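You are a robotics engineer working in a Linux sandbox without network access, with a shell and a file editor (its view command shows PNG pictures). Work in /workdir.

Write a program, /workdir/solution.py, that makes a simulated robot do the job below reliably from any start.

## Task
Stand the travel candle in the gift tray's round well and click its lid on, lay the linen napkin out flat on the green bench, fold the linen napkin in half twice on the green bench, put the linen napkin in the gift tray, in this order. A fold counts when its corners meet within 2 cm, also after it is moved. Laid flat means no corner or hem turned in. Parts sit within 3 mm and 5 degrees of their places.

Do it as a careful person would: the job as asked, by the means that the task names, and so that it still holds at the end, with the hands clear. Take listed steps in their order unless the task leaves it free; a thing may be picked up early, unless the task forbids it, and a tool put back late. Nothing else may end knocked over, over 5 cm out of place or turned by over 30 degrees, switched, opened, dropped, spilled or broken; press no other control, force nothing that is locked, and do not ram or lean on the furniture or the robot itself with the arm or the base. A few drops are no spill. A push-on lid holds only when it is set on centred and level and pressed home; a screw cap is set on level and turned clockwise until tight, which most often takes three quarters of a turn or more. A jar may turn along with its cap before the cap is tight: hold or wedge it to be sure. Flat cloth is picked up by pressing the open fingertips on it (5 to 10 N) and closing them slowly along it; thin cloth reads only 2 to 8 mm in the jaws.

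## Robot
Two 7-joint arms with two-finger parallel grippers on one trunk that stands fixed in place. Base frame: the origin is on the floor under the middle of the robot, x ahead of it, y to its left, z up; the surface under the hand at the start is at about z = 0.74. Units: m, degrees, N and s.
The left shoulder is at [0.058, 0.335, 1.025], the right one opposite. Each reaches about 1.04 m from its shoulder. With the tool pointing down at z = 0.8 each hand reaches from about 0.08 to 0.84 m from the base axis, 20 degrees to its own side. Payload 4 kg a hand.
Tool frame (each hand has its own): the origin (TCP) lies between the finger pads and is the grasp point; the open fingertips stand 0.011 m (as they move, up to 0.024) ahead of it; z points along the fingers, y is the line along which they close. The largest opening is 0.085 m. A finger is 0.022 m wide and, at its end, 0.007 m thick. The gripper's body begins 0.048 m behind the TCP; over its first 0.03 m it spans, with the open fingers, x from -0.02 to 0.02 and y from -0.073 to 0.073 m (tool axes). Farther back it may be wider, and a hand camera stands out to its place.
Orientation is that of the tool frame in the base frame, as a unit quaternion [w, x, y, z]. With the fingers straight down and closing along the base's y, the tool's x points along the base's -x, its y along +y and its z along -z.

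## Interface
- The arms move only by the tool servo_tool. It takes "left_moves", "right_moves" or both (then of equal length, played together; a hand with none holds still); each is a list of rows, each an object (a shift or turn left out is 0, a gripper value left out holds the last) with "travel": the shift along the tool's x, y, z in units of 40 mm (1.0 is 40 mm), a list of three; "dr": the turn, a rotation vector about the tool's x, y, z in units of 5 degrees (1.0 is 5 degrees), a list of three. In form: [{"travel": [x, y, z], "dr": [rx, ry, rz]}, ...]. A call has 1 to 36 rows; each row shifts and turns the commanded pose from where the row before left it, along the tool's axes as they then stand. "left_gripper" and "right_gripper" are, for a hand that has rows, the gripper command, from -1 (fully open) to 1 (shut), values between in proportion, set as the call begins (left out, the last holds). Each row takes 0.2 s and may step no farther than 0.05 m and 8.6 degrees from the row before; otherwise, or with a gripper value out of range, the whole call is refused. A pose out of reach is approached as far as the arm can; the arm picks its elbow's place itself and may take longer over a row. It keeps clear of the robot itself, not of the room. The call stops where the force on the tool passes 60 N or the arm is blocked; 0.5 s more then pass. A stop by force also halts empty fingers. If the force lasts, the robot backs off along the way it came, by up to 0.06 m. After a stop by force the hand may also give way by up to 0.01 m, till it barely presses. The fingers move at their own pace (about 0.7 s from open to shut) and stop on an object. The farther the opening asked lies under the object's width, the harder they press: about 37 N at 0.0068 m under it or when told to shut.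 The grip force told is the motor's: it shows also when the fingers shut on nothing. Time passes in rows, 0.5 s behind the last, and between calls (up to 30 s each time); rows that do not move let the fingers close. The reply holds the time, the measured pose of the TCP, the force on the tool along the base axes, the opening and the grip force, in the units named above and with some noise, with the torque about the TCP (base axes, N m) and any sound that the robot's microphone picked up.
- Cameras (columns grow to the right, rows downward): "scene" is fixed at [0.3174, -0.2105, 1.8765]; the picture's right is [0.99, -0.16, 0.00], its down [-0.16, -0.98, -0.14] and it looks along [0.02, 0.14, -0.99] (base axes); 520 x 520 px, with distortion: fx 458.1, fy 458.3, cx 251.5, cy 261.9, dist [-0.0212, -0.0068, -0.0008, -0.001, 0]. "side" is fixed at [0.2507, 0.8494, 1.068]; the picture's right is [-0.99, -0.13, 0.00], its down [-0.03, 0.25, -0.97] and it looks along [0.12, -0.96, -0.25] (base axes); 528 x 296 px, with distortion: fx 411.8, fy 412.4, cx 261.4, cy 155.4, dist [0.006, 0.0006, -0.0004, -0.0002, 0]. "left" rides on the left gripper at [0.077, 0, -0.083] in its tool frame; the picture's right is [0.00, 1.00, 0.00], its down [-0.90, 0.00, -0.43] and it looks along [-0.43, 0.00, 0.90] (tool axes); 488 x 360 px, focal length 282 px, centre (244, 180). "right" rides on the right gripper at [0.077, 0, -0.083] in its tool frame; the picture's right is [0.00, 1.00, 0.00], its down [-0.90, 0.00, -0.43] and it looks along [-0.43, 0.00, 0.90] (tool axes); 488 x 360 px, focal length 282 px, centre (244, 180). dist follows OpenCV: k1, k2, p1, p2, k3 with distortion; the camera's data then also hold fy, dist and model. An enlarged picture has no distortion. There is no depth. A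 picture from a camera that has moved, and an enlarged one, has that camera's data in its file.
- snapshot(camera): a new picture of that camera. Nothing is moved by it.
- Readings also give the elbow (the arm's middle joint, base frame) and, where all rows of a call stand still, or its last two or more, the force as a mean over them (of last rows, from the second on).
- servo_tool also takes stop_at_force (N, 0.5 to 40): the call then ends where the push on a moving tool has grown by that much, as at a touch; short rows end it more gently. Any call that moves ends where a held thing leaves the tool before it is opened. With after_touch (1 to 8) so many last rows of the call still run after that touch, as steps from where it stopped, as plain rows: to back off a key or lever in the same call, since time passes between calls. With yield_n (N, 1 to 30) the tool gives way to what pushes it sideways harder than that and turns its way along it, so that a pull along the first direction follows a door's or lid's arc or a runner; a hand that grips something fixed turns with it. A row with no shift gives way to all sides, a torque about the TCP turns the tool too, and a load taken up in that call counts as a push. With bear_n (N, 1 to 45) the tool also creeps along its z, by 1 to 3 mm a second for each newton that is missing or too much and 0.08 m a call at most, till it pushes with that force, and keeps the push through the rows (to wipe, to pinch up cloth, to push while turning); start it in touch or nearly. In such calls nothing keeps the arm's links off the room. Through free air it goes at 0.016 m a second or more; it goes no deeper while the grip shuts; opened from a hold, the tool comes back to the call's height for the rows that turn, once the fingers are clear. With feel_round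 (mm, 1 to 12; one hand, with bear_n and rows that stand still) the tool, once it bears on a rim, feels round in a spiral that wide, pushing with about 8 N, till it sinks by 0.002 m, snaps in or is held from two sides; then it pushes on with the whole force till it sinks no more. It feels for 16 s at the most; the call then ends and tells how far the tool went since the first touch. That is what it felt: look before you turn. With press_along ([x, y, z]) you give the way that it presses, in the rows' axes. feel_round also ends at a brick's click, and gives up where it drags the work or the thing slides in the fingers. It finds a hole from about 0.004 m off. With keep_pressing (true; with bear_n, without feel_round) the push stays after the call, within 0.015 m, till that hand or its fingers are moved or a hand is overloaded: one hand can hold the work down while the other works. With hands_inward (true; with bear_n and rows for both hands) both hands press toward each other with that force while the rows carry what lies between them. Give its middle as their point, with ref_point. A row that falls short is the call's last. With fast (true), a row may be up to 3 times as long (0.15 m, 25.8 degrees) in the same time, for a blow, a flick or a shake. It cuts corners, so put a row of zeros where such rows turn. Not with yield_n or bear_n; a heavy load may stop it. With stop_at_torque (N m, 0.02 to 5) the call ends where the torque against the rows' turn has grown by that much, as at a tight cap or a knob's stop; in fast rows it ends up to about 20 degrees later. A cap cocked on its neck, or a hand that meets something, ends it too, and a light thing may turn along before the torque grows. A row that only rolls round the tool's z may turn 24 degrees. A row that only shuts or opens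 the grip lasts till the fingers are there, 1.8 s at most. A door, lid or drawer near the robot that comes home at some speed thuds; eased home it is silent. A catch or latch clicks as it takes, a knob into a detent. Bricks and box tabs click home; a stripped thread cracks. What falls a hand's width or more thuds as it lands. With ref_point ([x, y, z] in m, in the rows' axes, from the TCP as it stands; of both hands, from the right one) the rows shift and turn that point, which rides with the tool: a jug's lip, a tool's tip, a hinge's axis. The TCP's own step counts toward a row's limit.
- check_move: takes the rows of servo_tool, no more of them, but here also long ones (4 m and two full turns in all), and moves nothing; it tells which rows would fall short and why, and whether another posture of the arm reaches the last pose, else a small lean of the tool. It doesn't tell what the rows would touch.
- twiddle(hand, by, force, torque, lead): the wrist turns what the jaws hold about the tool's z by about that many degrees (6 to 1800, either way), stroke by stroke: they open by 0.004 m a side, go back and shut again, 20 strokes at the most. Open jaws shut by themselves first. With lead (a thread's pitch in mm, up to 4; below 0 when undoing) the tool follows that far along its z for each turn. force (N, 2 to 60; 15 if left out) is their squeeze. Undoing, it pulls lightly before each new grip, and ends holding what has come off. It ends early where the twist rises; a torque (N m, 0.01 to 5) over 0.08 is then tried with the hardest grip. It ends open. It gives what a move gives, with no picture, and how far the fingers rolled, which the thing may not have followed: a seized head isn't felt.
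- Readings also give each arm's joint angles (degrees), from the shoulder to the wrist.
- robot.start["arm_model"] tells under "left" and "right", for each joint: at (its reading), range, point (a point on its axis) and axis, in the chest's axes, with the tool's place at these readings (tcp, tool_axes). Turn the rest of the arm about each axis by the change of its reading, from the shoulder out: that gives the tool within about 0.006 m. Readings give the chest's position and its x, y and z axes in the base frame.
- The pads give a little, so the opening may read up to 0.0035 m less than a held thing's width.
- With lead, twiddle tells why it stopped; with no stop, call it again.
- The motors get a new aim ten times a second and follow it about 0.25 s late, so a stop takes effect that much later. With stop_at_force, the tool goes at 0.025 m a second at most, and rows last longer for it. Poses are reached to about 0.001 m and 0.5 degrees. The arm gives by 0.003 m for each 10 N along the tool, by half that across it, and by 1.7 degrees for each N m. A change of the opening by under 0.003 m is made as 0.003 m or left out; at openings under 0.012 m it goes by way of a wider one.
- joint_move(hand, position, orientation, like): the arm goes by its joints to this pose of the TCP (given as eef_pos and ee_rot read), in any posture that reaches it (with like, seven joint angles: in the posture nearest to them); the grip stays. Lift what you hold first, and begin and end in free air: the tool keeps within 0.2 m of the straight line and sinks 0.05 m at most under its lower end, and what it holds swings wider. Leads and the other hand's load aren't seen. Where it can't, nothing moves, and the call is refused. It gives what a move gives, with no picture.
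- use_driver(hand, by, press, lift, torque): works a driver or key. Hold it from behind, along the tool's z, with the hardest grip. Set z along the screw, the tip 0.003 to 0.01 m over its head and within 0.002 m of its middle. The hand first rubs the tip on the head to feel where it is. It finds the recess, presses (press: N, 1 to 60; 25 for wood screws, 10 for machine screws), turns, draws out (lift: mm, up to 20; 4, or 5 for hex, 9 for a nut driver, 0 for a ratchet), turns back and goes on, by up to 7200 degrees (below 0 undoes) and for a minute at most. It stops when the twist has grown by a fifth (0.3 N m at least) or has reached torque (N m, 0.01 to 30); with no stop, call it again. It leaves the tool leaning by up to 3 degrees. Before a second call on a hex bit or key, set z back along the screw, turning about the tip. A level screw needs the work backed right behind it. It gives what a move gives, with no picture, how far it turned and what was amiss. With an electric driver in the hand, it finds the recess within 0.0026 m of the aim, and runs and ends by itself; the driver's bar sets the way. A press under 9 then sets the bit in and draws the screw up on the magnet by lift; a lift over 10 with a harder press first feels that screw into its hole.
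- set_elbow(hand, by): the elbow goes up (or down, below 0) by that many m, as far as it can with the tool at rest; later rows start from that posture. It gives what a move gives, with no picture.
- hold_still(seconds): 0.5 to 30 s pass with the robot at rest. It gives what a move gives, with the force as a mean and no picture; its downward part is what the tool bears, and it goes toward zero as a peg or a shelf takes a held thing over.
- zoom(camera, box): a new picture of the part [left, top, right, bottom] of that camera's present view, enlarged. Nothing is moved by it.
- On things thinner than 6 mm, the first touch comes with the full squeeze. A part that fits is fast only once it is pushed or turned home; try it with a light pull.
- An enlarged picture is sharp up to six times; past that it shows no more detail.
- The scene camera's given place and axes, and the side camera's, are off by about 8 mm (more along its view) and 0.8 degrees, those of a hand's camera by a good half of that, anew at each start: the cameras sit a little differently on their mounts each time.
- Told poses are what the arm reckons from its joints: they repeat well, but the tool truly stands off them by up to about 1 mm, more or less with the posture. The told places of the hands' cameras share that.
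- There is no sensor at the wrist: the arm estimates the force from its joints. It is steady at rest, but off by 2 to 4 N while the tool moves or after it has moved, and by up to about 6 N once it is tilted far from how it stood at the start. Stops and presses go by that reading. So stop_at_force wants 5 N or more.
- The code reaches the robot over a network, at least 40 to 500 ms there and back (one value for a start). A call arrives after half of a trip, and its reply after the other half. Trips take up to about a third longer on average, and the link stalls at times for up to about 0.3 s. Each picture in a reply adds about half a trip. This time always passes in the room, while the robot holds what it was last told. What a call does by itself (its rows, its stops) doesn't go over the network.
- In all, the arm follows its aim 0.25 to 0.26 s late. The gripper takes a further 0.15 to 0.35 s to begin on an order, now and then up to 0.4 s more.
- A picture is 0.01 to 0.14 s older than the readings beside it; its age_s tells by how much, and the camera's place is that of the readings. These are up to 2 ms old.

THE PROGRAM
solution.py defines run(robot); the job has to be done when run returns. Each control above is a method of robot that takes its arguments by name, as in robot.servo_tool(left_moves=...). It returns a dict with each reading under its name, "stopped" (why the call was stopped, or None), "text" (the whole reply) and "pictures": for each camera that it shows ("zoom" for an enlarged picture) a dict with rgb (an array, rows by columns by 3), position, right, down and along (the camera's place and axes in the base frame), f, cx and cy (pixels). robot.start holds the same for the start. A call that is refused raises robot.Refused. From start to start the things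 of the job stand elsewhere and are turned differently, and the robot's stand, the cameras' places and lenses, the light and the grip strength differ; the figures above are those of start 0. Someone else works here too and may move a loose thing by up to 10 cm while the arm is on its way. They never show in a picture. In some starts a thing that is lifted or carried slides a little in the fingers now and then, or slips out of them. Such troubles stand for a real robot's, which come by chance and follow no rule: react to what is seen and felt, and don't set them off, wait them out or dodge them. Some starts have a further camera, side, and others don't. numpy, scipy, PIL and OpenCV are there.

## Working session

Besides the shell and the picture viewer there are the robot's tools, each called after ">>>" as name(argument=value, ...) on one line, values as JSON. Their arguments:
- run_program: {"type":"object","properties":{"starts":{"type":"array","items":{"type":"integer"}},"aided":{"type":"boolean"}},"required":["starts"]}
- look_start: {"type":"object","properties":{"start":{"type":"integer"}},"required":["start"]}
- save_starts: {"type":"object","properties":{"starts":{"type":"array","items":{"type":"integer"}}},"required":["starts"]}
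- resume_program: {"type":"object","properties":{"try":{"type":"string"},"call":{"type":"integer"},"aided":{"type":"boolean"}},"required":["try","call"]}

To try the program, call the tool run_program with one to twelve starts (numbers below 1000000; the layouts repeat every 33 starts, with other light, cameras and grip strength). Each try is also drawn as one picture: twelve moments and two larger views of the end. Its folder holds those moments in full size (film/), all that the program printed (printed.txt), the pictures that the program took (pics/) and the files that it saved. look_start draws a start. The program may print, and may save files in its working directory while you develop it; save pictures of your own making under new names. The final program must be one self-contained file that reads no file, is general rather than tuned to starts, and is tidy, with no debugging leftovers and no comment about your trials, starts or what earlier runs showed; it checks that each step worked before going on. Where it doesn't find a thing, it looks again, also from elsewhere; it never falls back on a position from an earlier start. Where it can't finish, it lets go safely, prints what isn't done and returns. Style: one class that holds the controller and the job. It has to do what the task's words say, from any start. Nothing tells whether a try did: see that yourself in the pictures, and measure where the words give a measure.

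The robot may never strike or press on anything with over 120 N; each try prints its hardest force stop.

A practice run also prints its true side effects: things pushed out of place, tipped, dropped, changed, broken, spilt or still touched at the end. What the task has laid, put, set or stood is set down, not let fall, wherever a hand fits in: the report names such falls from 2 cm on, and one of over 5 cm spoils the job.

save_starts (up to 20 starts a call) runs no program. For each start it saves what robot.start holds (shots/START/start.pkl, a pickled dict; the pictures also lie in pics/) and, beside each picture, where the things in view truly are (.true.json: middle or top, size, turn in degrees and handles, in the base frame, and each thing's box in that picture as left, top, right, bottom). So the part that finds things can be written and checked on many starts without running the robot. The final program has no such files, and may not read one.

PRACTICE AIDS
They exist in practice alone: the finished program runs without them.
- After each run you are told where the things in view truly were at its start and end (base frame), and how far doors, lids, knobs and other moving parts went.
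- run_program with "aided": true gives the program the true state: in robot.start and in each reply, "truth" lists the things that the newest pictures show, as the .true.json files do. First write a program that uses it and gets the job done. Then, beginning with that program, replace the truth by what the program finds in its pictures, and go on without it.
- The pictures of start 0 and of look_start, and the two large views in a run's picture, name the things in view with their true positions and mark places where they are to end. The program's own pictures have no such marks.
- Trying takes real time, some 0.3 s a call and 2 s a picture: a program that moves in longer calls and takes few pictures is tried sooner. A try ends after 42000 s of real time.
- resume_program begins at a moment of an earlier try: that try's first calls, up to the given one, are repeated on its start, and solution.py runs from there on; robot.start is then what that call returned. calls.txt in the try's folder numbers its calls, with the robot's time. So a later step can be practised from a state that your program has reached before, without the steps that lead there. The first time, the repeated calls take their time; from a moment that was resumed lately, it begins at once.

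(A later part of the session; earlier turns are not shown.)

```bash
cd /workdir && ls && wc -l src/*.py && cat src/x_cloth9.py
```

```text
an1.py
an10.py
an11.py
an2.py
an3.py
an4.py
an5.py
an6.py
an7.py
an8.py
an9.py
build.sh
cal005.pkl
ch.py
cl.sh
cv.py
ds
ds.py
f3.py
fake.py
h.py
h9.py
heaps.py
lg.sh
lib.py
mont.py
mv.py
old
pics
pk.py
pl.py
pn.py
rl.py
runs
shots
sm.sh
sn.py
solution.py
src
st.py
start0
state.py
t1.py
t2.py
t3.py
tr.py
v
   157 src/a_head.py
   230 src/b_see.py
   152 src/c_cloth.py
   302 src/d_job.py
    70 src/dev.py
   444 src/e_job.py
   127 src/x_cloth1.py
   143 src/x_cloth2.py
   113 src/x_cloth3.py
    90 src/x_cloth4.py
    95 src/x_cloth5.py
    25 src/x_cloth6.py
    22 src/x_cloth7.py
    20 src/x_cloth8.py
   145 src/x_cloth9.py
    32 src/x_e1.py
    28 src/x_exp.py
    11 src/x_run.py
     3 src/x_state.py
  2209 total


PATIENCE, LOOSE = 1150, 400
# name: ridge lift, force, opening, steps, hem_in, hem_lean
VARIANTS = [('P16', 0, 16, .046, 1, .006, 12), ('D35', .035, 4, .046, 1, .010, 15), ('W80', 0, 8, .080, 4, .006, 12),
            ('FLAT', 0, 8, .046, 1, .016, 0), ('D60', .06, 0, .046, 1, .016, 20), ('P30', 0, 30, .046, 1, .006, 12),
            ('SOFT', 0, 4.5, .046, 5, .006, 12), ('W66', 0, 18, .066, 2, .006, 12)]


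def corners(job):
    t = job.robot.thing('linen napkin')
    return np.array(t['own_corners']) if t else np.zeros((4, 3))


def side_look(job, xy):
    p = job.robot.start['pictures'].get('side')
    if p:
        d = (np.array([*xy, 0.78]) - p['position']) @ np.array([p['right'], p['down'], p['along']]).T
        u, v = d[:2] / d[2] * p['f'] + [p['cx'], p['cy']]
        with contextlib.suppress(job.robot.Refused):
            job.robot.zoom(camera='side', box=[int(max(u - 80, 0)), int(max(v - 45, 0)), int(min(u + 80, 528)), int(min(v + 45, 296))])


def close_on(job, grips, opening, force, steps):
    if force:
        job.move({h: shifted(p, z=0.006) for h, p in grips.items()}, 0.02)
        job.move(grips, 0.006)
        job.hold(grips, 6 + int(force / 8), bear_n=force)
        for w in np.linspace(opening, 0, steps + 1)[1:]:
            job.hold(grips, 2, bear_n=force, width=w if w > 0.013 else 0)
            if w <= 0.013:
                break
    else:
        job.move({h: shifted(p, z=0.006) for h, p in grips.items()}, 0.01)
        job.hold(grips, 2, width=0)
    job.hold(grips)


def trial(job, outline, variant):
    name, ridge, force, opening, steps, hem_in, hem_lean = variant
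    box = frame(outline)
    crease, hem = (outline[np.linalg.norm(outline - box[k].mean(0), axis=1).argmin()] for k in ([2, 3], [0, 1]))
    out = turned(unit(box[0] + box[3] - box[1] - box[2]), -90)
    crease, hem = (box.mean(0) + (end - box.mean(0)) @ out * out for end in (crease, hem))
    crease = hem + out * min(length(crease - hem), 0.169)
    grips = {'left': pinching('left', crease - 0.013 * out, heading(out) + 180, opening, -(9 if hem_lean else 16) * out),
             'right': pinching('right', hem + hem_in * out, heading(out) - 180, opening, hem_lean * out)}
    before = corners(job)
    job.go({h: shifted(p, z=0.05) for h, p in grips.items()}, opening)
    if ridge:
        close_on(job, {'left': grips['left']}, opening, 8, 1)
        back = 0.155 - math.sqrt(0.155 ** 2 - (ridge + 0.02) ** 2)
        job.move({'left': shifted(job.at('left'), -back * out, ridge)}, 0.012)
        note('RIDGE')
        job.look('right')
        side_look(job, box.mean(0))
        close_on(job, {'right': grips['right']}, opening, force, 1)
    else:
        close_on(job, grips, opening, force, steps)
    job.look('right')
    closed = corners(job)
    widths = [(round(job.width(h) * 1e3, 1), round(job.now[h + '_grasp_force'])) for h in HANDS]
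    lift = 0.073 - opening / 2
    job.move({h: shifted(p, -SIDE[h] * 0.002 * out, lift + (0.01 if ridge and h == 'right' else 0)) for h, p in grips.items()}, 0.015)
    job.look('right')
    side_look(job, box.mean(0))
    up = corners(job)
    across = turned(out, 90)
    sign = np.sign((before[:, :2] - box.mean(0)) @ across)
    order = np.argsort(-sign, kind='stable')
    note('TRY', name, widths, *[np.round((-(c - before)[:, :2] @ across * sign * 1e3)[order]).astype(int) for c in (closed, up)],
         'x', np.round(((up - before)[:, :2] @ out * 1e3)[order]).astype(int), order)
    job.move({h: shifted(p, z=0.02) for h, p in grips.items()}, 0.02)
    job.release(HANDS, opening)


def rehang(job, outline):
    opening, grips, outs = BITE + 0.009, {}, {}
    for h in HANDS:
        k = (outline @ [1.3, SIDE[h]]).argmax() - SIDE[h] * 24
        a, b = np.take(outline, [k - 12, k + 12], 0, mode='wrap')
        outs[h] = toward(np.clip(heading(turned(b - a, -90)), -35, 35))
        yaw = SIDE[h] * 270 + heading(outs[h])
        yaw = SIDE[h] * min(SIDE[h] * yaw, 292)
        outs[h] = toward(yaw - SIDE[h] * 270)
        grips[h] = pinching(h, outline[k % len(outline)] + (opening / 2 - BITE) * outs[h], yaw, opening, -3.5 * outs[h] + 6 * toward(yaw))
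    if gap(*[arm_balls(h, grips[h]) for h in HANDS]) < 0 or not job.try_go({h: shifted(p, z=0.05) for h, p in grips.items()}, opening):
        note('MISS rehang')
        return
    job.move({h: shifted(p, z=0.012) for h, p in grips.items()}, 0.02)
    job.move({h: shifted(p, z=0.002) for h, p in grips.items()}, 0.005)
    job.hold(HANDS, 7, bear_n=8)
    start = {h: job.at(h) for h in HANDS}
    for width in [*np.arange(opening - 0.008, 0.014, -0.007), 0]:
        job.move({h: shifted(job.at(h), start[h][:2] - (opening - max(width, 0.008)) / 2 * outs[h] - job.at(h)[:2]) for h in HANDS},
                 rows=2, bear_n=8, width=width)
    job.hold(HANDS)
    note('W scoop', *(job.width(h) for h in HANDS))
    if not all(job.has_cloth(h) for h in HANDS):
        job.release(HANDS, 0.03)
        return
    now, y, end = job.stance(HANDS), max(job.workplace()[1], 0.02), max(job.front + 0.206, 0.54) - 0.01
    job.move({h: pose(job.at(h), BENCH + 0.12, SIDE[h] * 270, job.at(h)[4:]) for h in HANDS}, 0.025)
    ok = job.sweep(HANDS, [(now[0] - 0.08, y, 0.2, 90, max(now[4], 0.115))], 0.025)
    ok = ok and job.sweep(HANDS, [(*job.stance(HANDS)[:4], 0.15)], 0.003, stop_at_force=5)
    half = job.stance(HANDS)[4] - 0.003
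    path = [(x, y, z, 90, half) for x, z in job.over_edge(0.155, end) + [(end, 0.005)]]
    if ok and job.sweep(HANDS, path[:1], 0.03) and job.sweep(HANDS, path[1:], 0.022):
        job.hold(HANDS, 4, bear_n=5)
        for width in (0.016, 0.03):
            job.move({h: shifted(job.at(h), ((width - job.width(h)) / 2, 0)) for h in HANDS}, rows=2, bear_n=5, width=width)
        job.move({h: lifted(h, job.at(h)) for h in HANDS})
        job.napkin = np.array([end - 0.07, y])
    else:
        job.lay_anew(HANDS, 0)


def run(robot):
    job = GiftPacker(robot)
    count = int(robot.start['left_eef_pos'][0] * 1e4)
    job.calibrate()
    note('mount', job.mount, 'front', job.front)
    job.locate_tray()
    job.stand_candle()
    job.close_candle()
    robot.parts = False
    note('VARIANT', count % 8, job.front, 'tray', job.tray, job.tray_axis)
    job.napkin, hangs = job.workplace() + [0.1, 0.3], 9
    while job.now['time_s'] < PATIENCE:
        napkin = job.see_napkin()
        outline = napkin['outline']
        short, long = sides(frame(outline))
        if hangs and hangs < 9 and 0.15 < short < 0.188 and 0.325 < long < 0.35 and hollow(outline) < 0.03:
            trial(job, outline, VARIANTS[count % 8])
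            count, hangs = count + 1, 0
        elif hangs < 2:
            rehang(job, outline)
            hangs += 1
        else:
            job.laid = 0
            napkin = job.spread_napkin(napkin)
            note('FLAT ')
            job.laid, job.weights = 0, (2, 5)
            job.fold_once(napkin['outline'])
            hangs = 1
```

```bash
cd /workdir && cat src/e_job.py
```

```text
    # ------------------------------------------------------------------- handling the cloth

    def tips(self, hand):
        """The middle of the fingertips, with its height counted from the bench."""
        p = self.at(hand)
        return p[:3] + axes(p)[:, 2] * tip_ahead(self.width(hand)) - [0, 0, BENCH]

    def has_cloth(self, hand):
        return 0.0005 < self.width(hand) < 0.02

    def park(self, hand):
        self.go({hand: pose((0.36, SIDE[hand] * 0.42), 1.0, SIDE[hand] * 200)})

    def off_tray(self, points):
        """How far points of the bench lie from the tray."""
        local = (points[..., :2] - self.tray) @ np.array([self.tray_axis, turned(self.tray_axis, 90)]).T
        return (np.abs(local) - TRAY_SIZE / 2).max(-1)

    def compartment(self):
        return self.tray + COMPARTMENT_OFFSET * self.tray_axis

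    def workplace(self):
        """The middle of the place for the spread napkin: beside the tray, where both hands reach."""
        return np.array([max(self.front + 0.205, 0.525), max(self.tray[1] + TRAY_SIZE[1] / 2 + 0.225, 0.0)])

    def see_napkin(self):
        """The napkin on the bench, seen from two sides."""
        def find(views, middle, span, cell):
            points = grid_around(middle, span, cell, BENCH + 0.002)
            return find_napkin(views, points, self.off_tray(points) > 0.012)

        for _ in range(5):
            middle = self.napkin
            both = {h: reaching(h, middle + [0, SIDE[h] * 0.13], 1.06, SIDE[h] * 265) for h in HANDS}
            if length(middle - SHOULDER['right'][:2]) < 0.78 and middle[1] < 0.22 and self.try_go(both, WIDEST):
                views = [self.look(hand) for hand in HANDS]
            else:
                views = []
                self.park('right')
                for aside in (0.1, -0.1):
                    self.go({'left': reaching('left', middle + [-0.03, aside], 1.07, 180, lean=(10, 0))}, WIDEST)
                    views.append(self.look('left'))
            note('SEE')
            found = find(views, middle, 0.4, 0.0015) or self.survey(lambda view: find([view], view['at'], 0.6, CELL))
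            if found is None:
                break
            self.napkin = frame(found['outline']).mean(0)
            if length(self.napkin - middle) < (0.15 if found['whole'] else 0.03):
                self.report('STATE', found['outline'])
                return found
        raise RuntimeError('the napkin is not found')

    def pinch(self, grips, opening=PINCH, force=8):
        """Pinches up the cloth from each hand's pose, and tells whether every hand has it; else lets it go."""
        if self.try_go({hand: shifted(p, z=0.04) for hand, p in grips.items()}, opening):
            self.move({hand: shifted(p, z=0.006) for hand, p in grips.items()}, 0.02)
            self.move(grips, 0.006)
            self.hold(grips, 6, bear_n=force)
            self.hold(grips, 2, bear_n=force, width=0)
            self.hold(grips)
            note('W', *(self.width(h) for h in grips))
            if all(self.has_cloth(hand) for hand in grips):
                return True
        note('EMPTY')
        self.release(grips, opening)
        return False

    def release(self, hands, opening=PINCH):
        self.hold(hands, width=opening)
        self.move({hand: lifted(hand, self.at(hand)) for hand in hands})

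    def stroke(self, shifts, **options):
        """Shifts the hands over the bench while their fingertips press on it."""
        self.move({hand: shifted(self.at(hand), xy) for hand, xy in shifts.items()}, 0.006, rows=4, bear_n=6, **options)

    def stance(self, hands):
        """How the cloth is held: x, y and height of the middle between the hands, the heading of the line from
        the right hand to the left (a single hand's yaw), and half their distance."""
        first, last = self.tips(hands[0]), self.tips(hands[-1])
        angle = 90 + wrap(heading(first - last) - 90) if len(hands) > 1 else self.at(hands[0])[3]
        return np.array([*(first + last) / 2, angle, length((first - last)[:2]) / 2])

    def sweep(self, hands, stances, step=0.03, **options):
        """Takes the hands that hold the cloth through the stances, and tells whether they all still have it."""
        stances = [self.stance(hands), *map(np.array, stances)]
        steps = np.vstack([np.linspace(a, b, 7)[1:] for a, b in zip(stances, stances[1:])])
        paths = {}
        for hand in hands:
            side, yaw = SIDE[hand], self.at(hand)[3]
            yaws = side * np.clip(side * (yaw + steps[:, 3] - stances[0][3]), min(side * yaw, 50), max(side * yaw, 290))
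            splays = np.interp(steps[:, 4], [0.08, 0.11], [10, 0]) * (len(hands) - 1)
            paths[hand] = [touching(hand, s[:2] + side * s[4] * toward(s[3]), yaw, s[2],
                                    [np.interp(s[0], [0.12, 0.31], [-35, 0]), 0] - side * splay * toward(s[3]))
                           for s, yaw, splay in zip(steps, yaws, splays)]
        self.move(paths, step, **options)
        return all(self.has_cloth(hand) for hand in hands)

    # ------------------------------------------------------------------ spreading the napkin

    def pinches(self, hand, outline, point, angle, opening):
        """The ways to pinch near a point of the outline, as (cost, pose); angle is the yaw that suits best."""
        ways = []
        for turn in np.arange(0, 180, 22.5):
            spot, off = pinch_spot(outline, point, toward(angle + turn + 90), opening)
            for yaw in angle + turn + np.arange(-540, 361, 180):
                p = pinching(hand, spot, yaw, opening)
                later = SIDE[hand] * (yaw + 90 - angle)
                if 30 < SIDE[hand] * yaw < 295 and length(p[4:]) < 45 and self.off_tray(spot) > opening / 2 + 0.02:
                    ways.append((off + 0.025 * abs(math.sin(math.radians(turn))) + length(p[4:]) / 2500
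                                 + max(abs(later - 170) - 120, 0) / 2000, p))
        return ways

    def choose_grips(self, napkin, opening, missed):
        """The poses for the next pinch; the way along x that lays the napkin down without turning it over, or 0
        for a heap; and whether both hands take the edge that trailed last."""
        outline = napkin['outline']
        trailing = (outline[:, 0] * self.laid).max() - outline[:, 0] * self.laid
        pairs = [(score - 0.5 * sum(length(v['at'] - m) < 0.06 for v in (a, b) for m in missed), a, b)
                 for score, a, b in ranked_pairs(napkin, trailing, self.weights)]
        pairs = sorted(pairs, key=lambda pair: -pair[0])[:10]
        best, choice = pairs[0][0] - 2.2 if pairs else 0, None
        for score, a, b in pairs:
            for ends, way in (((a, b), -1), ((b, a), 1)):
                angle = 90 + wrap(heading(ends[0]['at'] - ends[1]['at']) - 90)
                merit = score - (abs(angle - 90) / 170) ** 2
                if abs(angle - 90) > 105 or merit - 0.7 < best:
                    continue
                ways = [[(cost, p, arm_balls(h, p)) for cost, p in self.pinches(h, outline, v['at'], angle, opening)]
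                        for h, v in zip(HANDS, ends)]
                for (cost, p, balls), (other_cost, q, others) in itertools.product(*ways):
                    worth = merit - 10 * (cost + other_cost)
                    if worth > best and length((p - q)[:2]) > 0.145 and gap(balls, others) > 0.012:
                        best, choice = worth, ({'left': p, 'right': q}, way if area(outline) > 0.05 else 0,
                                               trailing[[a['index'], b['index']]].min() > 0.12)
        note('CHOICE', pairs[0][0] if pairs else 0, best, choice and choice[1:])
        if choice:
            return choice
        single = [(cost - 0.05 * v['square'] + 0.05 * sum(length(v['at'] - m) < 0.06 for m in missed), hand, p)
                  for v in vertices(outline) for hand in HANDS
                  for cost, p in self.pinches(hand, outline, v['at'], 90, opening)]
        if not single:
            raise RuntimeError('the napkin lies out of reach')
        _, hand, p = min(single, key=lambda way: way[0])
        return {hand: p}, 0, False

    def over_edge(self, hanging, end):
        """The way (x, height) that lowers cloth of this length beyond the bench's front edge and draws it onto
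        the bench from there, so that no hem can turn under."""
        edge = self.front - MARGIN
        back = min(0.06, edge - 0.15)
        return [(edge - back, hanging + 0.03), (edge - back / 2, 0.65 * hanging), (edge + 0.37 * hanging, 0.47 * hanging),
                (min(edge + hanging + 0.04, end - 0.025), 0.03)]

    def trail_out(self, hands, way):
        """Lifts the pinched napkin, stretches it between the hands and lays it down by drawing it along x.

        Gives half the distance between the hands, or None where a hand loses the cloth.
        """
        (x, y), now = self.workplace(), self.stance(hands)
        angle, half = 90 if len(hands) > 1 else now[3], max(now[4] - 0.006, 0)
        near, rise = max(x - 0.26, 0.28), 0.16 if self.off_tray(now) > 0 else 0.38
        if not self.sweep(hands, [(*now[:2], rise, now[3], half), (x + 0.04 if way < 0 else near, y, 0.38, angle, half)], 0.04):
            return None
        if len(hands) > 1:
            now = self.stance(hands)
            if not self.sweep(hands, [(*now[:4], 0.24)], 0.002 if now[4] > 0.12 else 0.003, stop_at_force=5):
                return None
            half = self.stance(hands)[4] - 0.003
            note('half', half)
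        y += max(half - 0.165, 0)
        neat = way and half < 0.175
        way, height = way if neat else 1, 0.325 if neat and half > WHOLE_HEM else 0.41
        end = x + (0.14 * way + 0.02 if neat else 0.2 if len(hands) > 1 else 0.25)
        start = end + 0.39 if way < 0 else near
        path = [(start, height), (start + 0.12 * way, min(height - 0.04, 0.33)), (end - 0.02 * way, 0.033), (end + 0.01 * way, 0.025)]
        if neat and way > 0:
            path = self.over_edge(max(height - 0.03, 0.33), end) + path[-1:]
        path = [(at, y, z, angle, half) for at, z in path]
        if not (self.sweep(hands, path[:1], 0.035) and self.sweep(hands, path[1:])):
            return None
        self.sweep(hands, [(end, y, 0.002 if neat else 0.012, angle, half)], 0.006)
        if neat:
            self.hold(hands, 4, bear_n=6)
            self.stroke(dict.fromkeys(hands, (0.012 * way, 0)), width=PINCH)
            self.stroke({hand: (0.018 * way, SIDE[hand] * 0.004) for hand in hands})
        self.held = [self.tips(hand)[:2] - [0.02 * way, 0] for hand in hands]
        self.release(hands)
        self.napkin, self.laid = np.array([x + 0.02 + 0.02 * way, y]), way
        return half

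    def lay_anew(self, hands, way):
        """Lays the pinched napkin out, with one hand if the other loses it; gives half the hands' distance."""
        hands = list(hands)
        while hands:
            half = self.trail_out(hands, way if len(hands) > 1 else 0)
            if half is not None:
                return half
            note('LOST')
            for hand in [h for h in hands if not self.has_cloth(h)]:
                hands.remove(hand)
                self.release([hand])
                self.park(hand)
        self.laid = 0
        return 0

    def draw(self, outline, way):
        """Draws the napkin a little along x by two corners, which rolls out what is tucked under behind."""
        box = frame(outline)
        corners = box[[0, 1]] if way < 0 else box[[3, 2]]
        spots = [pinch_spot(outline, c + 0.033 * unit(box.mean(0) - c), toward(0), 0.008)[0] for c in corners]
        shift = np.clip(self.front + 0.022 - outline[:, 0].min(), 0.06 * way, 0.06 if way > 0 else -0.012)
        ends = {hand: touching(hand, spot + [max(shift, 0), 0], SIDE[hand] * 265, 0.004) for hand, spot in zip(HANDS, spots)}
        self.go({hand: shifted(p, (-max(shift, 0), 0), 0.03) for hand, p in ends.items()}, 0)
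        self.move({hand: shifted(p, (-max(shift, 0), 0)) for hand, p in ends.items()}, 0.009)
        self.hold(HANDS, 6, bear_n=6)
        self.stroke({hand: (shift, SIDE[hand] * 0.004) for hand in HANDS})
        self.move({hand: lifted(hand, self.at(hand)) for hand in HANDS})
        self.napkin, self.laid = box.mean(0) + [shift, 0], way

    def iron(self, outline):
        """Strokes outward just over the places where the square is not full, which turns back what stands up."""
        middle = frame(outline).mean(0)
        for rim, edge in sorted(flaws(outline), key=lambda flaw: flaw[0][1]):
            hand = HANDS[int(rim[1] < min(middle[1], 0.15))]
            other, out = HANDS[hand == 'left'], unit(rim - edge)
            start, end = 2 * edge - rim - 0.018 * out, rim - 0.011 * out
            if self.off_tray(end) < 0.02:
                continue
            if SIDE[other] * (self.at(other)[1] - middle[1]) < 0.28:
                self.move({other: [lifted(other, self.at(other)),
                                   reaching(other, (0.45, middle[1] + SIDE[other] * 0.3), 1.0, self.at(other)[3])]})
            path = [touching(hand, xy, SIDE[hand] * 265, z) for xy, z in ((start, 0.035), (start, 0.005), (end, 0.005))]
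            note('IRON', hand, length(rim - edge))
            self.move({hand: [pose(self.at(hand), max(self.at(hand)[2], path[0][2]), path[0][3], self.at(hand)[4:]), path[0]]}, width=0)
            self.move({hand: path[1:]}, 0.009)
            self.hold([hand], 4, bear_n=5)
            self.move({hand: shifted(self.at(hand), z=0.04)})

    def spread_napkin(self, napkin):
        """Works the napkin open till it lies as a square, and gives it as it is then seen."""
        missed, touches, before = [], 0, 0
        while self.now['time_s'] < PATIENCE:
            outline = napkin['outline']
            short, long = sides(frame(outline))
            if is_folded(outline, 0) and hollow(outline) < (0.008, 0.0095, 0.013)[touches]:
                return napkin
            if touches and self.now['time_s'] > LOOSE and short > 0.328 and hollow(outline) < 0.04:
                return napkin
            nearly = short > 0.275 and long > 0.325 and area(outline) > 0.93 * short * long
            if nearly and touches == 0:
                note('DRAW', -(self.laid or 1))
                self.draw(outline, -(self.laid or 1))
                touches = 1
            elif nearly and touches == 1 and flaws(outline):
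                self.iron(outline)
                touches = 2
            else:
                opening = PINCH + 0.008 * min(len(missed), 2)
                if area(outline) < 0.075 and self.weights == (0, 0):
                    self.weights = (2, 5)
                stalled = self.held if not nearly and abs(area(outline) - before) < 0.004 else []
                grips, way, trailed = self.choose_grips(napkin, opening, missed + 2 * stalled)
                note('FLIP' if way < 0 else 'LAY', len(stalled))
                for hand in set(HANDS) - set(grips):
                    self.park(hand)
                if self.pinch(grips, opening):
                    missed, half = [], self.lay_anew(grips, abs(way))
                    self.weights = (0, 0) if way and half > WHOLE_HEM else (-4, 5) if way and trailed else (2, 5)
                    touches, before = 0, area(outline)
                else:
                    missed, touches = missed + [p[:2] for p in grips.values()], 0
            napkin = self.see_napkin()
        raise RuntimeError('the napkin does not come to lie flat')

    # --------------------------------------------------------------- folding and packing it

    def yaw_for(self, hand, angle):
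        """The yaw, angle or its opposite, that has the camera outward or ahead."""
        return min(angle + np.arange(-540, 541, 180), key=lambda yaw: abs(SIDE[hand] * yaw - 210))

    def lay_over_edge(self, floor, end):
        """Lifts the pinched middle line till both halves hang free, and lays them down with the crease at x = end."""
        now, y = self.stance(HANDS), max(self.workplace()[1], 0.02)
        half = now[4] - 0.002
        path = [(x, y, z, 90, half) for x, z in self.over_edge(0.155, end) + [(end, floor)]]
        done = self.sweep(HANDS, [(*now[:2], 0.1, now[3], half), (now[0] - 0.04, now[1], 0.18, now[3], half)], 0.025)
        self.peek('lifted')
        if done and self.sweep(HANDS, path[:1], 0.025) and self.sweep(HANDS, path[1:], 0.018):
            self.release(HANDS)
            self.napkin = np.array([end - 0.07, y])
        else:
            self.lay_anew(HANDS, 0)

    def peek(self, tag):
        note('PEEK', tag, *(self.width(h) for h in HANDS))
        self.look('right')

    def fold_once(self, outline):
        box = frame(outline)
        ends = [box[[0, 3]].mean(0), box[[1, 2]].mean(0)]
        across = heading(ends[0] - ends[1])
        if self.pinch({hand: pinching(hand, end - SIDE[hand] * 0.012 * toward(across), self.yaw_for(hand, across), PINCH)
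                       for hand, end in zip(HANDS, ends)}):
            self.lay_over_edge(0.004, max(self.front + 0.206, 0.54))

    def fold_again(self, outline):
        """Pinches both layers at the middles of the crease and of the hems, and folds."""
        box = frame(outline)
        crease, hem = (outline[np.linalg.norm(outline - box[k].mean(0), axis=1).argmin()] for k in ([2, 3], [0, 1]))
        out = turned(unit(box[0] + box[3] - box[1] - box[2]), -90)
        crease, hem = (box.mean(0) + (end - box.mean(0)) @ out * out for end in (crease, hem))
        crease = hem + out * min(length(crease - hem), 0.169)
        (crease_in, crease_lean), (hem_in, hem_lean), force = self.double
        grips = {'left': pinching('left', crease - crease_in * out, heading(out) + 180, PINCH, -crease_lean * out),
                 'right': pinching('right', hem + hem_in * out, heading(out) - 180, PINCH, hem_lean * out)}
        if self.pinch(grips, force=force):
            self.lay_over_edge(0.007, self.front + 0.206)

    def scoop(self, edge, out, yaw):
        """One finger holds the folded napkin down while the other pushes its crease up against it."""
        opening = BITE + 0.009
        p = pinching('right', edge + (opening / 2 - BITE) * out, yaw, opening, -3.5 * out)
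        self.go({'right': shifted(p, z=0.04)}, opening)
        self.move({'right': shifted(p, z=0.012)}, 0.02)
        self.move({'right': shifted(p, z=0.002)}, 0.005)
        self.hold(['right'], 7, bear_n=8)
        start = self.at('right')
        for width in [*np.arange(opening - 0.008, 0.014, -0.007), 0]:
            xy = start[:2] - (opening - max(width, 0.008)) / 2 * out
            self.move({'right': shifted(self.at('right'), xy - self.at('right')[:2])}, rows=2, bear_n=8, width=width)
        self.hold(['right'])
        self.look('right')
        note('W scoop', self.width('right'))
        return self.width('right') > 0.0025

    def unscoop(self, out):
        """Sets the scooped crease down and lets it go, with the inner finger staying where it is."""
        self.hold(['right'], 5, bear_n=5)
        for width in np.linspace(self.width('right'), 0.024, 3)[1:]:
            self.move({'right': shifted(self.at('right'), (width - self.width('right')) / 2 * out)}, rows=2, bear_n=5, width=width)
        self.look('right')
        self.move({'right': lifted('right', self.at('right'))})

    def look_into_tray(self, middle):
        self.go({'right': reaching('right', middle - [0.03, 0], 1.0, -180, lean=(10, 0))}, WIDEST)
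        return self.look('right')

    def unfold(self, outline, corner, floor=BENCH):
        """Pinches the folded napkin at a corner, where the hems meet, and lays it out anew."""
        box = frame(outline)
        out = unit(box[corner] - box.mean(0))
        spot = pinch_spot(outline, box[corner] - 0.04 * out, out, PINCH)[0]
        self.park('left')
        if self.pinch({'right': shifted(pinching('right', spot, self.yaw_for('right', heading(out) + 90), PINCH),
                                        z=floor - BENCH + 0.002)}):
            self.lay_anew(['right'], 0)
            return True
        return False

    def put_in_tray(self, outline):
        """Draws the folded napkin by its crease over the rim into the tray; tells whether it then lies there neatly."""
        self.park('left')
        self.locate_tray()
        middle, way = self.compartment(), turned(self.tray_axis, 90)
        way, box = -np.sign(way[1]) * way, frame(outline)
        empty = self.look_into_tray(middle)
        out = turned(unit(box[3] - box[2]), -90)
        edge = outline[np.linalg.norm(outline - box[2:].mean(0), axis=1).argmin()]
        turn, yaw, ahead = wrap(heading(way) - heading(out)), heading(out) - 90, NAPKIN_SIDE / 4 - BITE + 0.004
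        if not self.scoop(edge, out, yaw):
            self.unscoop(out)
            return False
        centre, gate = box.mean(0), middle - 0.19 * way
        bend = centre + out * cross(gate - centre, way) / cross(out, way)
        path = [(*((1 - t) ** 2 * centre + 2 * t * (1 - t) * bend + t ** 2 * gate + (ahead + 0.01) * turned(out, turn * min(1.3 * t, 1))),
                 min(0.02 + 0.1 * t, 0.055), yaw + turn * min(1.3 * t, 1), 0) for t in np.linspace(0.1, 1, 10)]
        path += [(*(middle + s * way), z, yaw + turn, 0)
                 for s, z in ((-0.06, 0.055), (0, 0.028), (ahead - 0.01, 0.014), (ahead, 0.013))]
        for part in (path[:10], path[10:]):
            held = self.sweep(['right'], part, 0.015)
            self.look('right')
            if not held:
                break
        if held:
            self.unscoop(way)
        else:
            self.release(['right'])
        self.napkin = (centre + self.tips('right')[:2]) / 2
        for again in range(4):
            outline = find_newcomer(empty, self.look_into_tray(middle), grid_around(middle, 0.16, 0.001, TRAY_FLOOR + 0.005))
            if outline is None:
                break
            local = (outline - middle) @ np.array([way, self.tray_axis]).T
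            good = np.abs(local).max() < COMPARTMENT_SIDE / 2 and is_folded(outline, 2)
            self.report('TRAY', outline, good, np.abs(local).max(0), middle)
            if good and not again and not self.repeat or self.now['time_s'] > PATIENCE - 200:
                return True
            if self.unfold(outline[np.abs(local).max(1) < 0.1], 0, TRAY_FLOOR):
                break
        return False

    def pack_napkin(self):
        """Spreads the napkin, folds it twice and puts it in the tray; whatever comes out untidy is done anew."""
        self.napkin, folds = self.workplace() + [0.1, 0.3], 0
        while self.now['time_s'] < PATIENCE + 200:
            napkin = self.see_napkin()
            done = next((n for n in (folds, folds - 1) if n > 0 and is_folded(napkin['outline'], n)), 0)
            if folds and np.abs(sides(frame(napkin['outline'])) - NAPKIN_SIDE / np.array([2, folds])).max() < 0.035:
                note('LOOSE', done)
                done = folds
            note('FOLDS', done)
            if folds and not done and not self.laid:
                if self.now['time_s'] > PATIENCE - 200:
                    return
                if sides(frame(napkin['outline']))[1] < 0.26:
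                    self.unfold(napkin['outline'], 1)
                    napkin = self.see_napkin()
            folds = done
            if folds == 0:
                napkin = self.spread_napkin(napkin)
                note('FLAT ')
            self.laid, self.weights = 0, (2, 5)
            if folds < 2:
                (self.fold_again if folds else self.fold_once)(napkin['outline'])
                folds += 1
            elif self.put_in_tray(napkin['outline']):
                return
        raise RuntimeError('the napkin does not come to lie neatly folded in the tray')

    def report(self, tag, outline, *more):
        t = self.robot.thing('linen napkin')
        c = np.array(t['own_corners']) if t else np.zeros((4, 3))
        g = [length(c[i] - c[j]) for i, j in itertools.combinations(range(4), 2)]
        note(tag, np.round(sides(frame(outline)) * 1e3).astype(int), 'h%.0f' % (hollow(outline) * 1e3), 'a%.3f' % area(outline),
             t and t['lies_open'], t and 'top%.0f' % (t['top_z'] * 1e3 - 740),
             np.array([v * 1e3 for v in g if v < 0.15 and t and t['lies_open'] < 0.56]).round().astype(int), *more[:2])
        if tag == 'TRAY':
            view = self.look('right')
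            for box in (frame(outline), more[2] + [[0.11, 0.11], [0.03, 0.03]]):
                uv = project(view, np.column_stack([box, np.full(len(box), 0.75)]))
                lo, hi = np.clip(uv.min(0) - 8, 0, None), np.minimum(uv.max(0) + 8, (488, 360))
                with contextlib.suppress(self.robot.Refused):
                    self.robot.zoom(camera='right', box=[int(v) for v in (*lo, *hi)])
```

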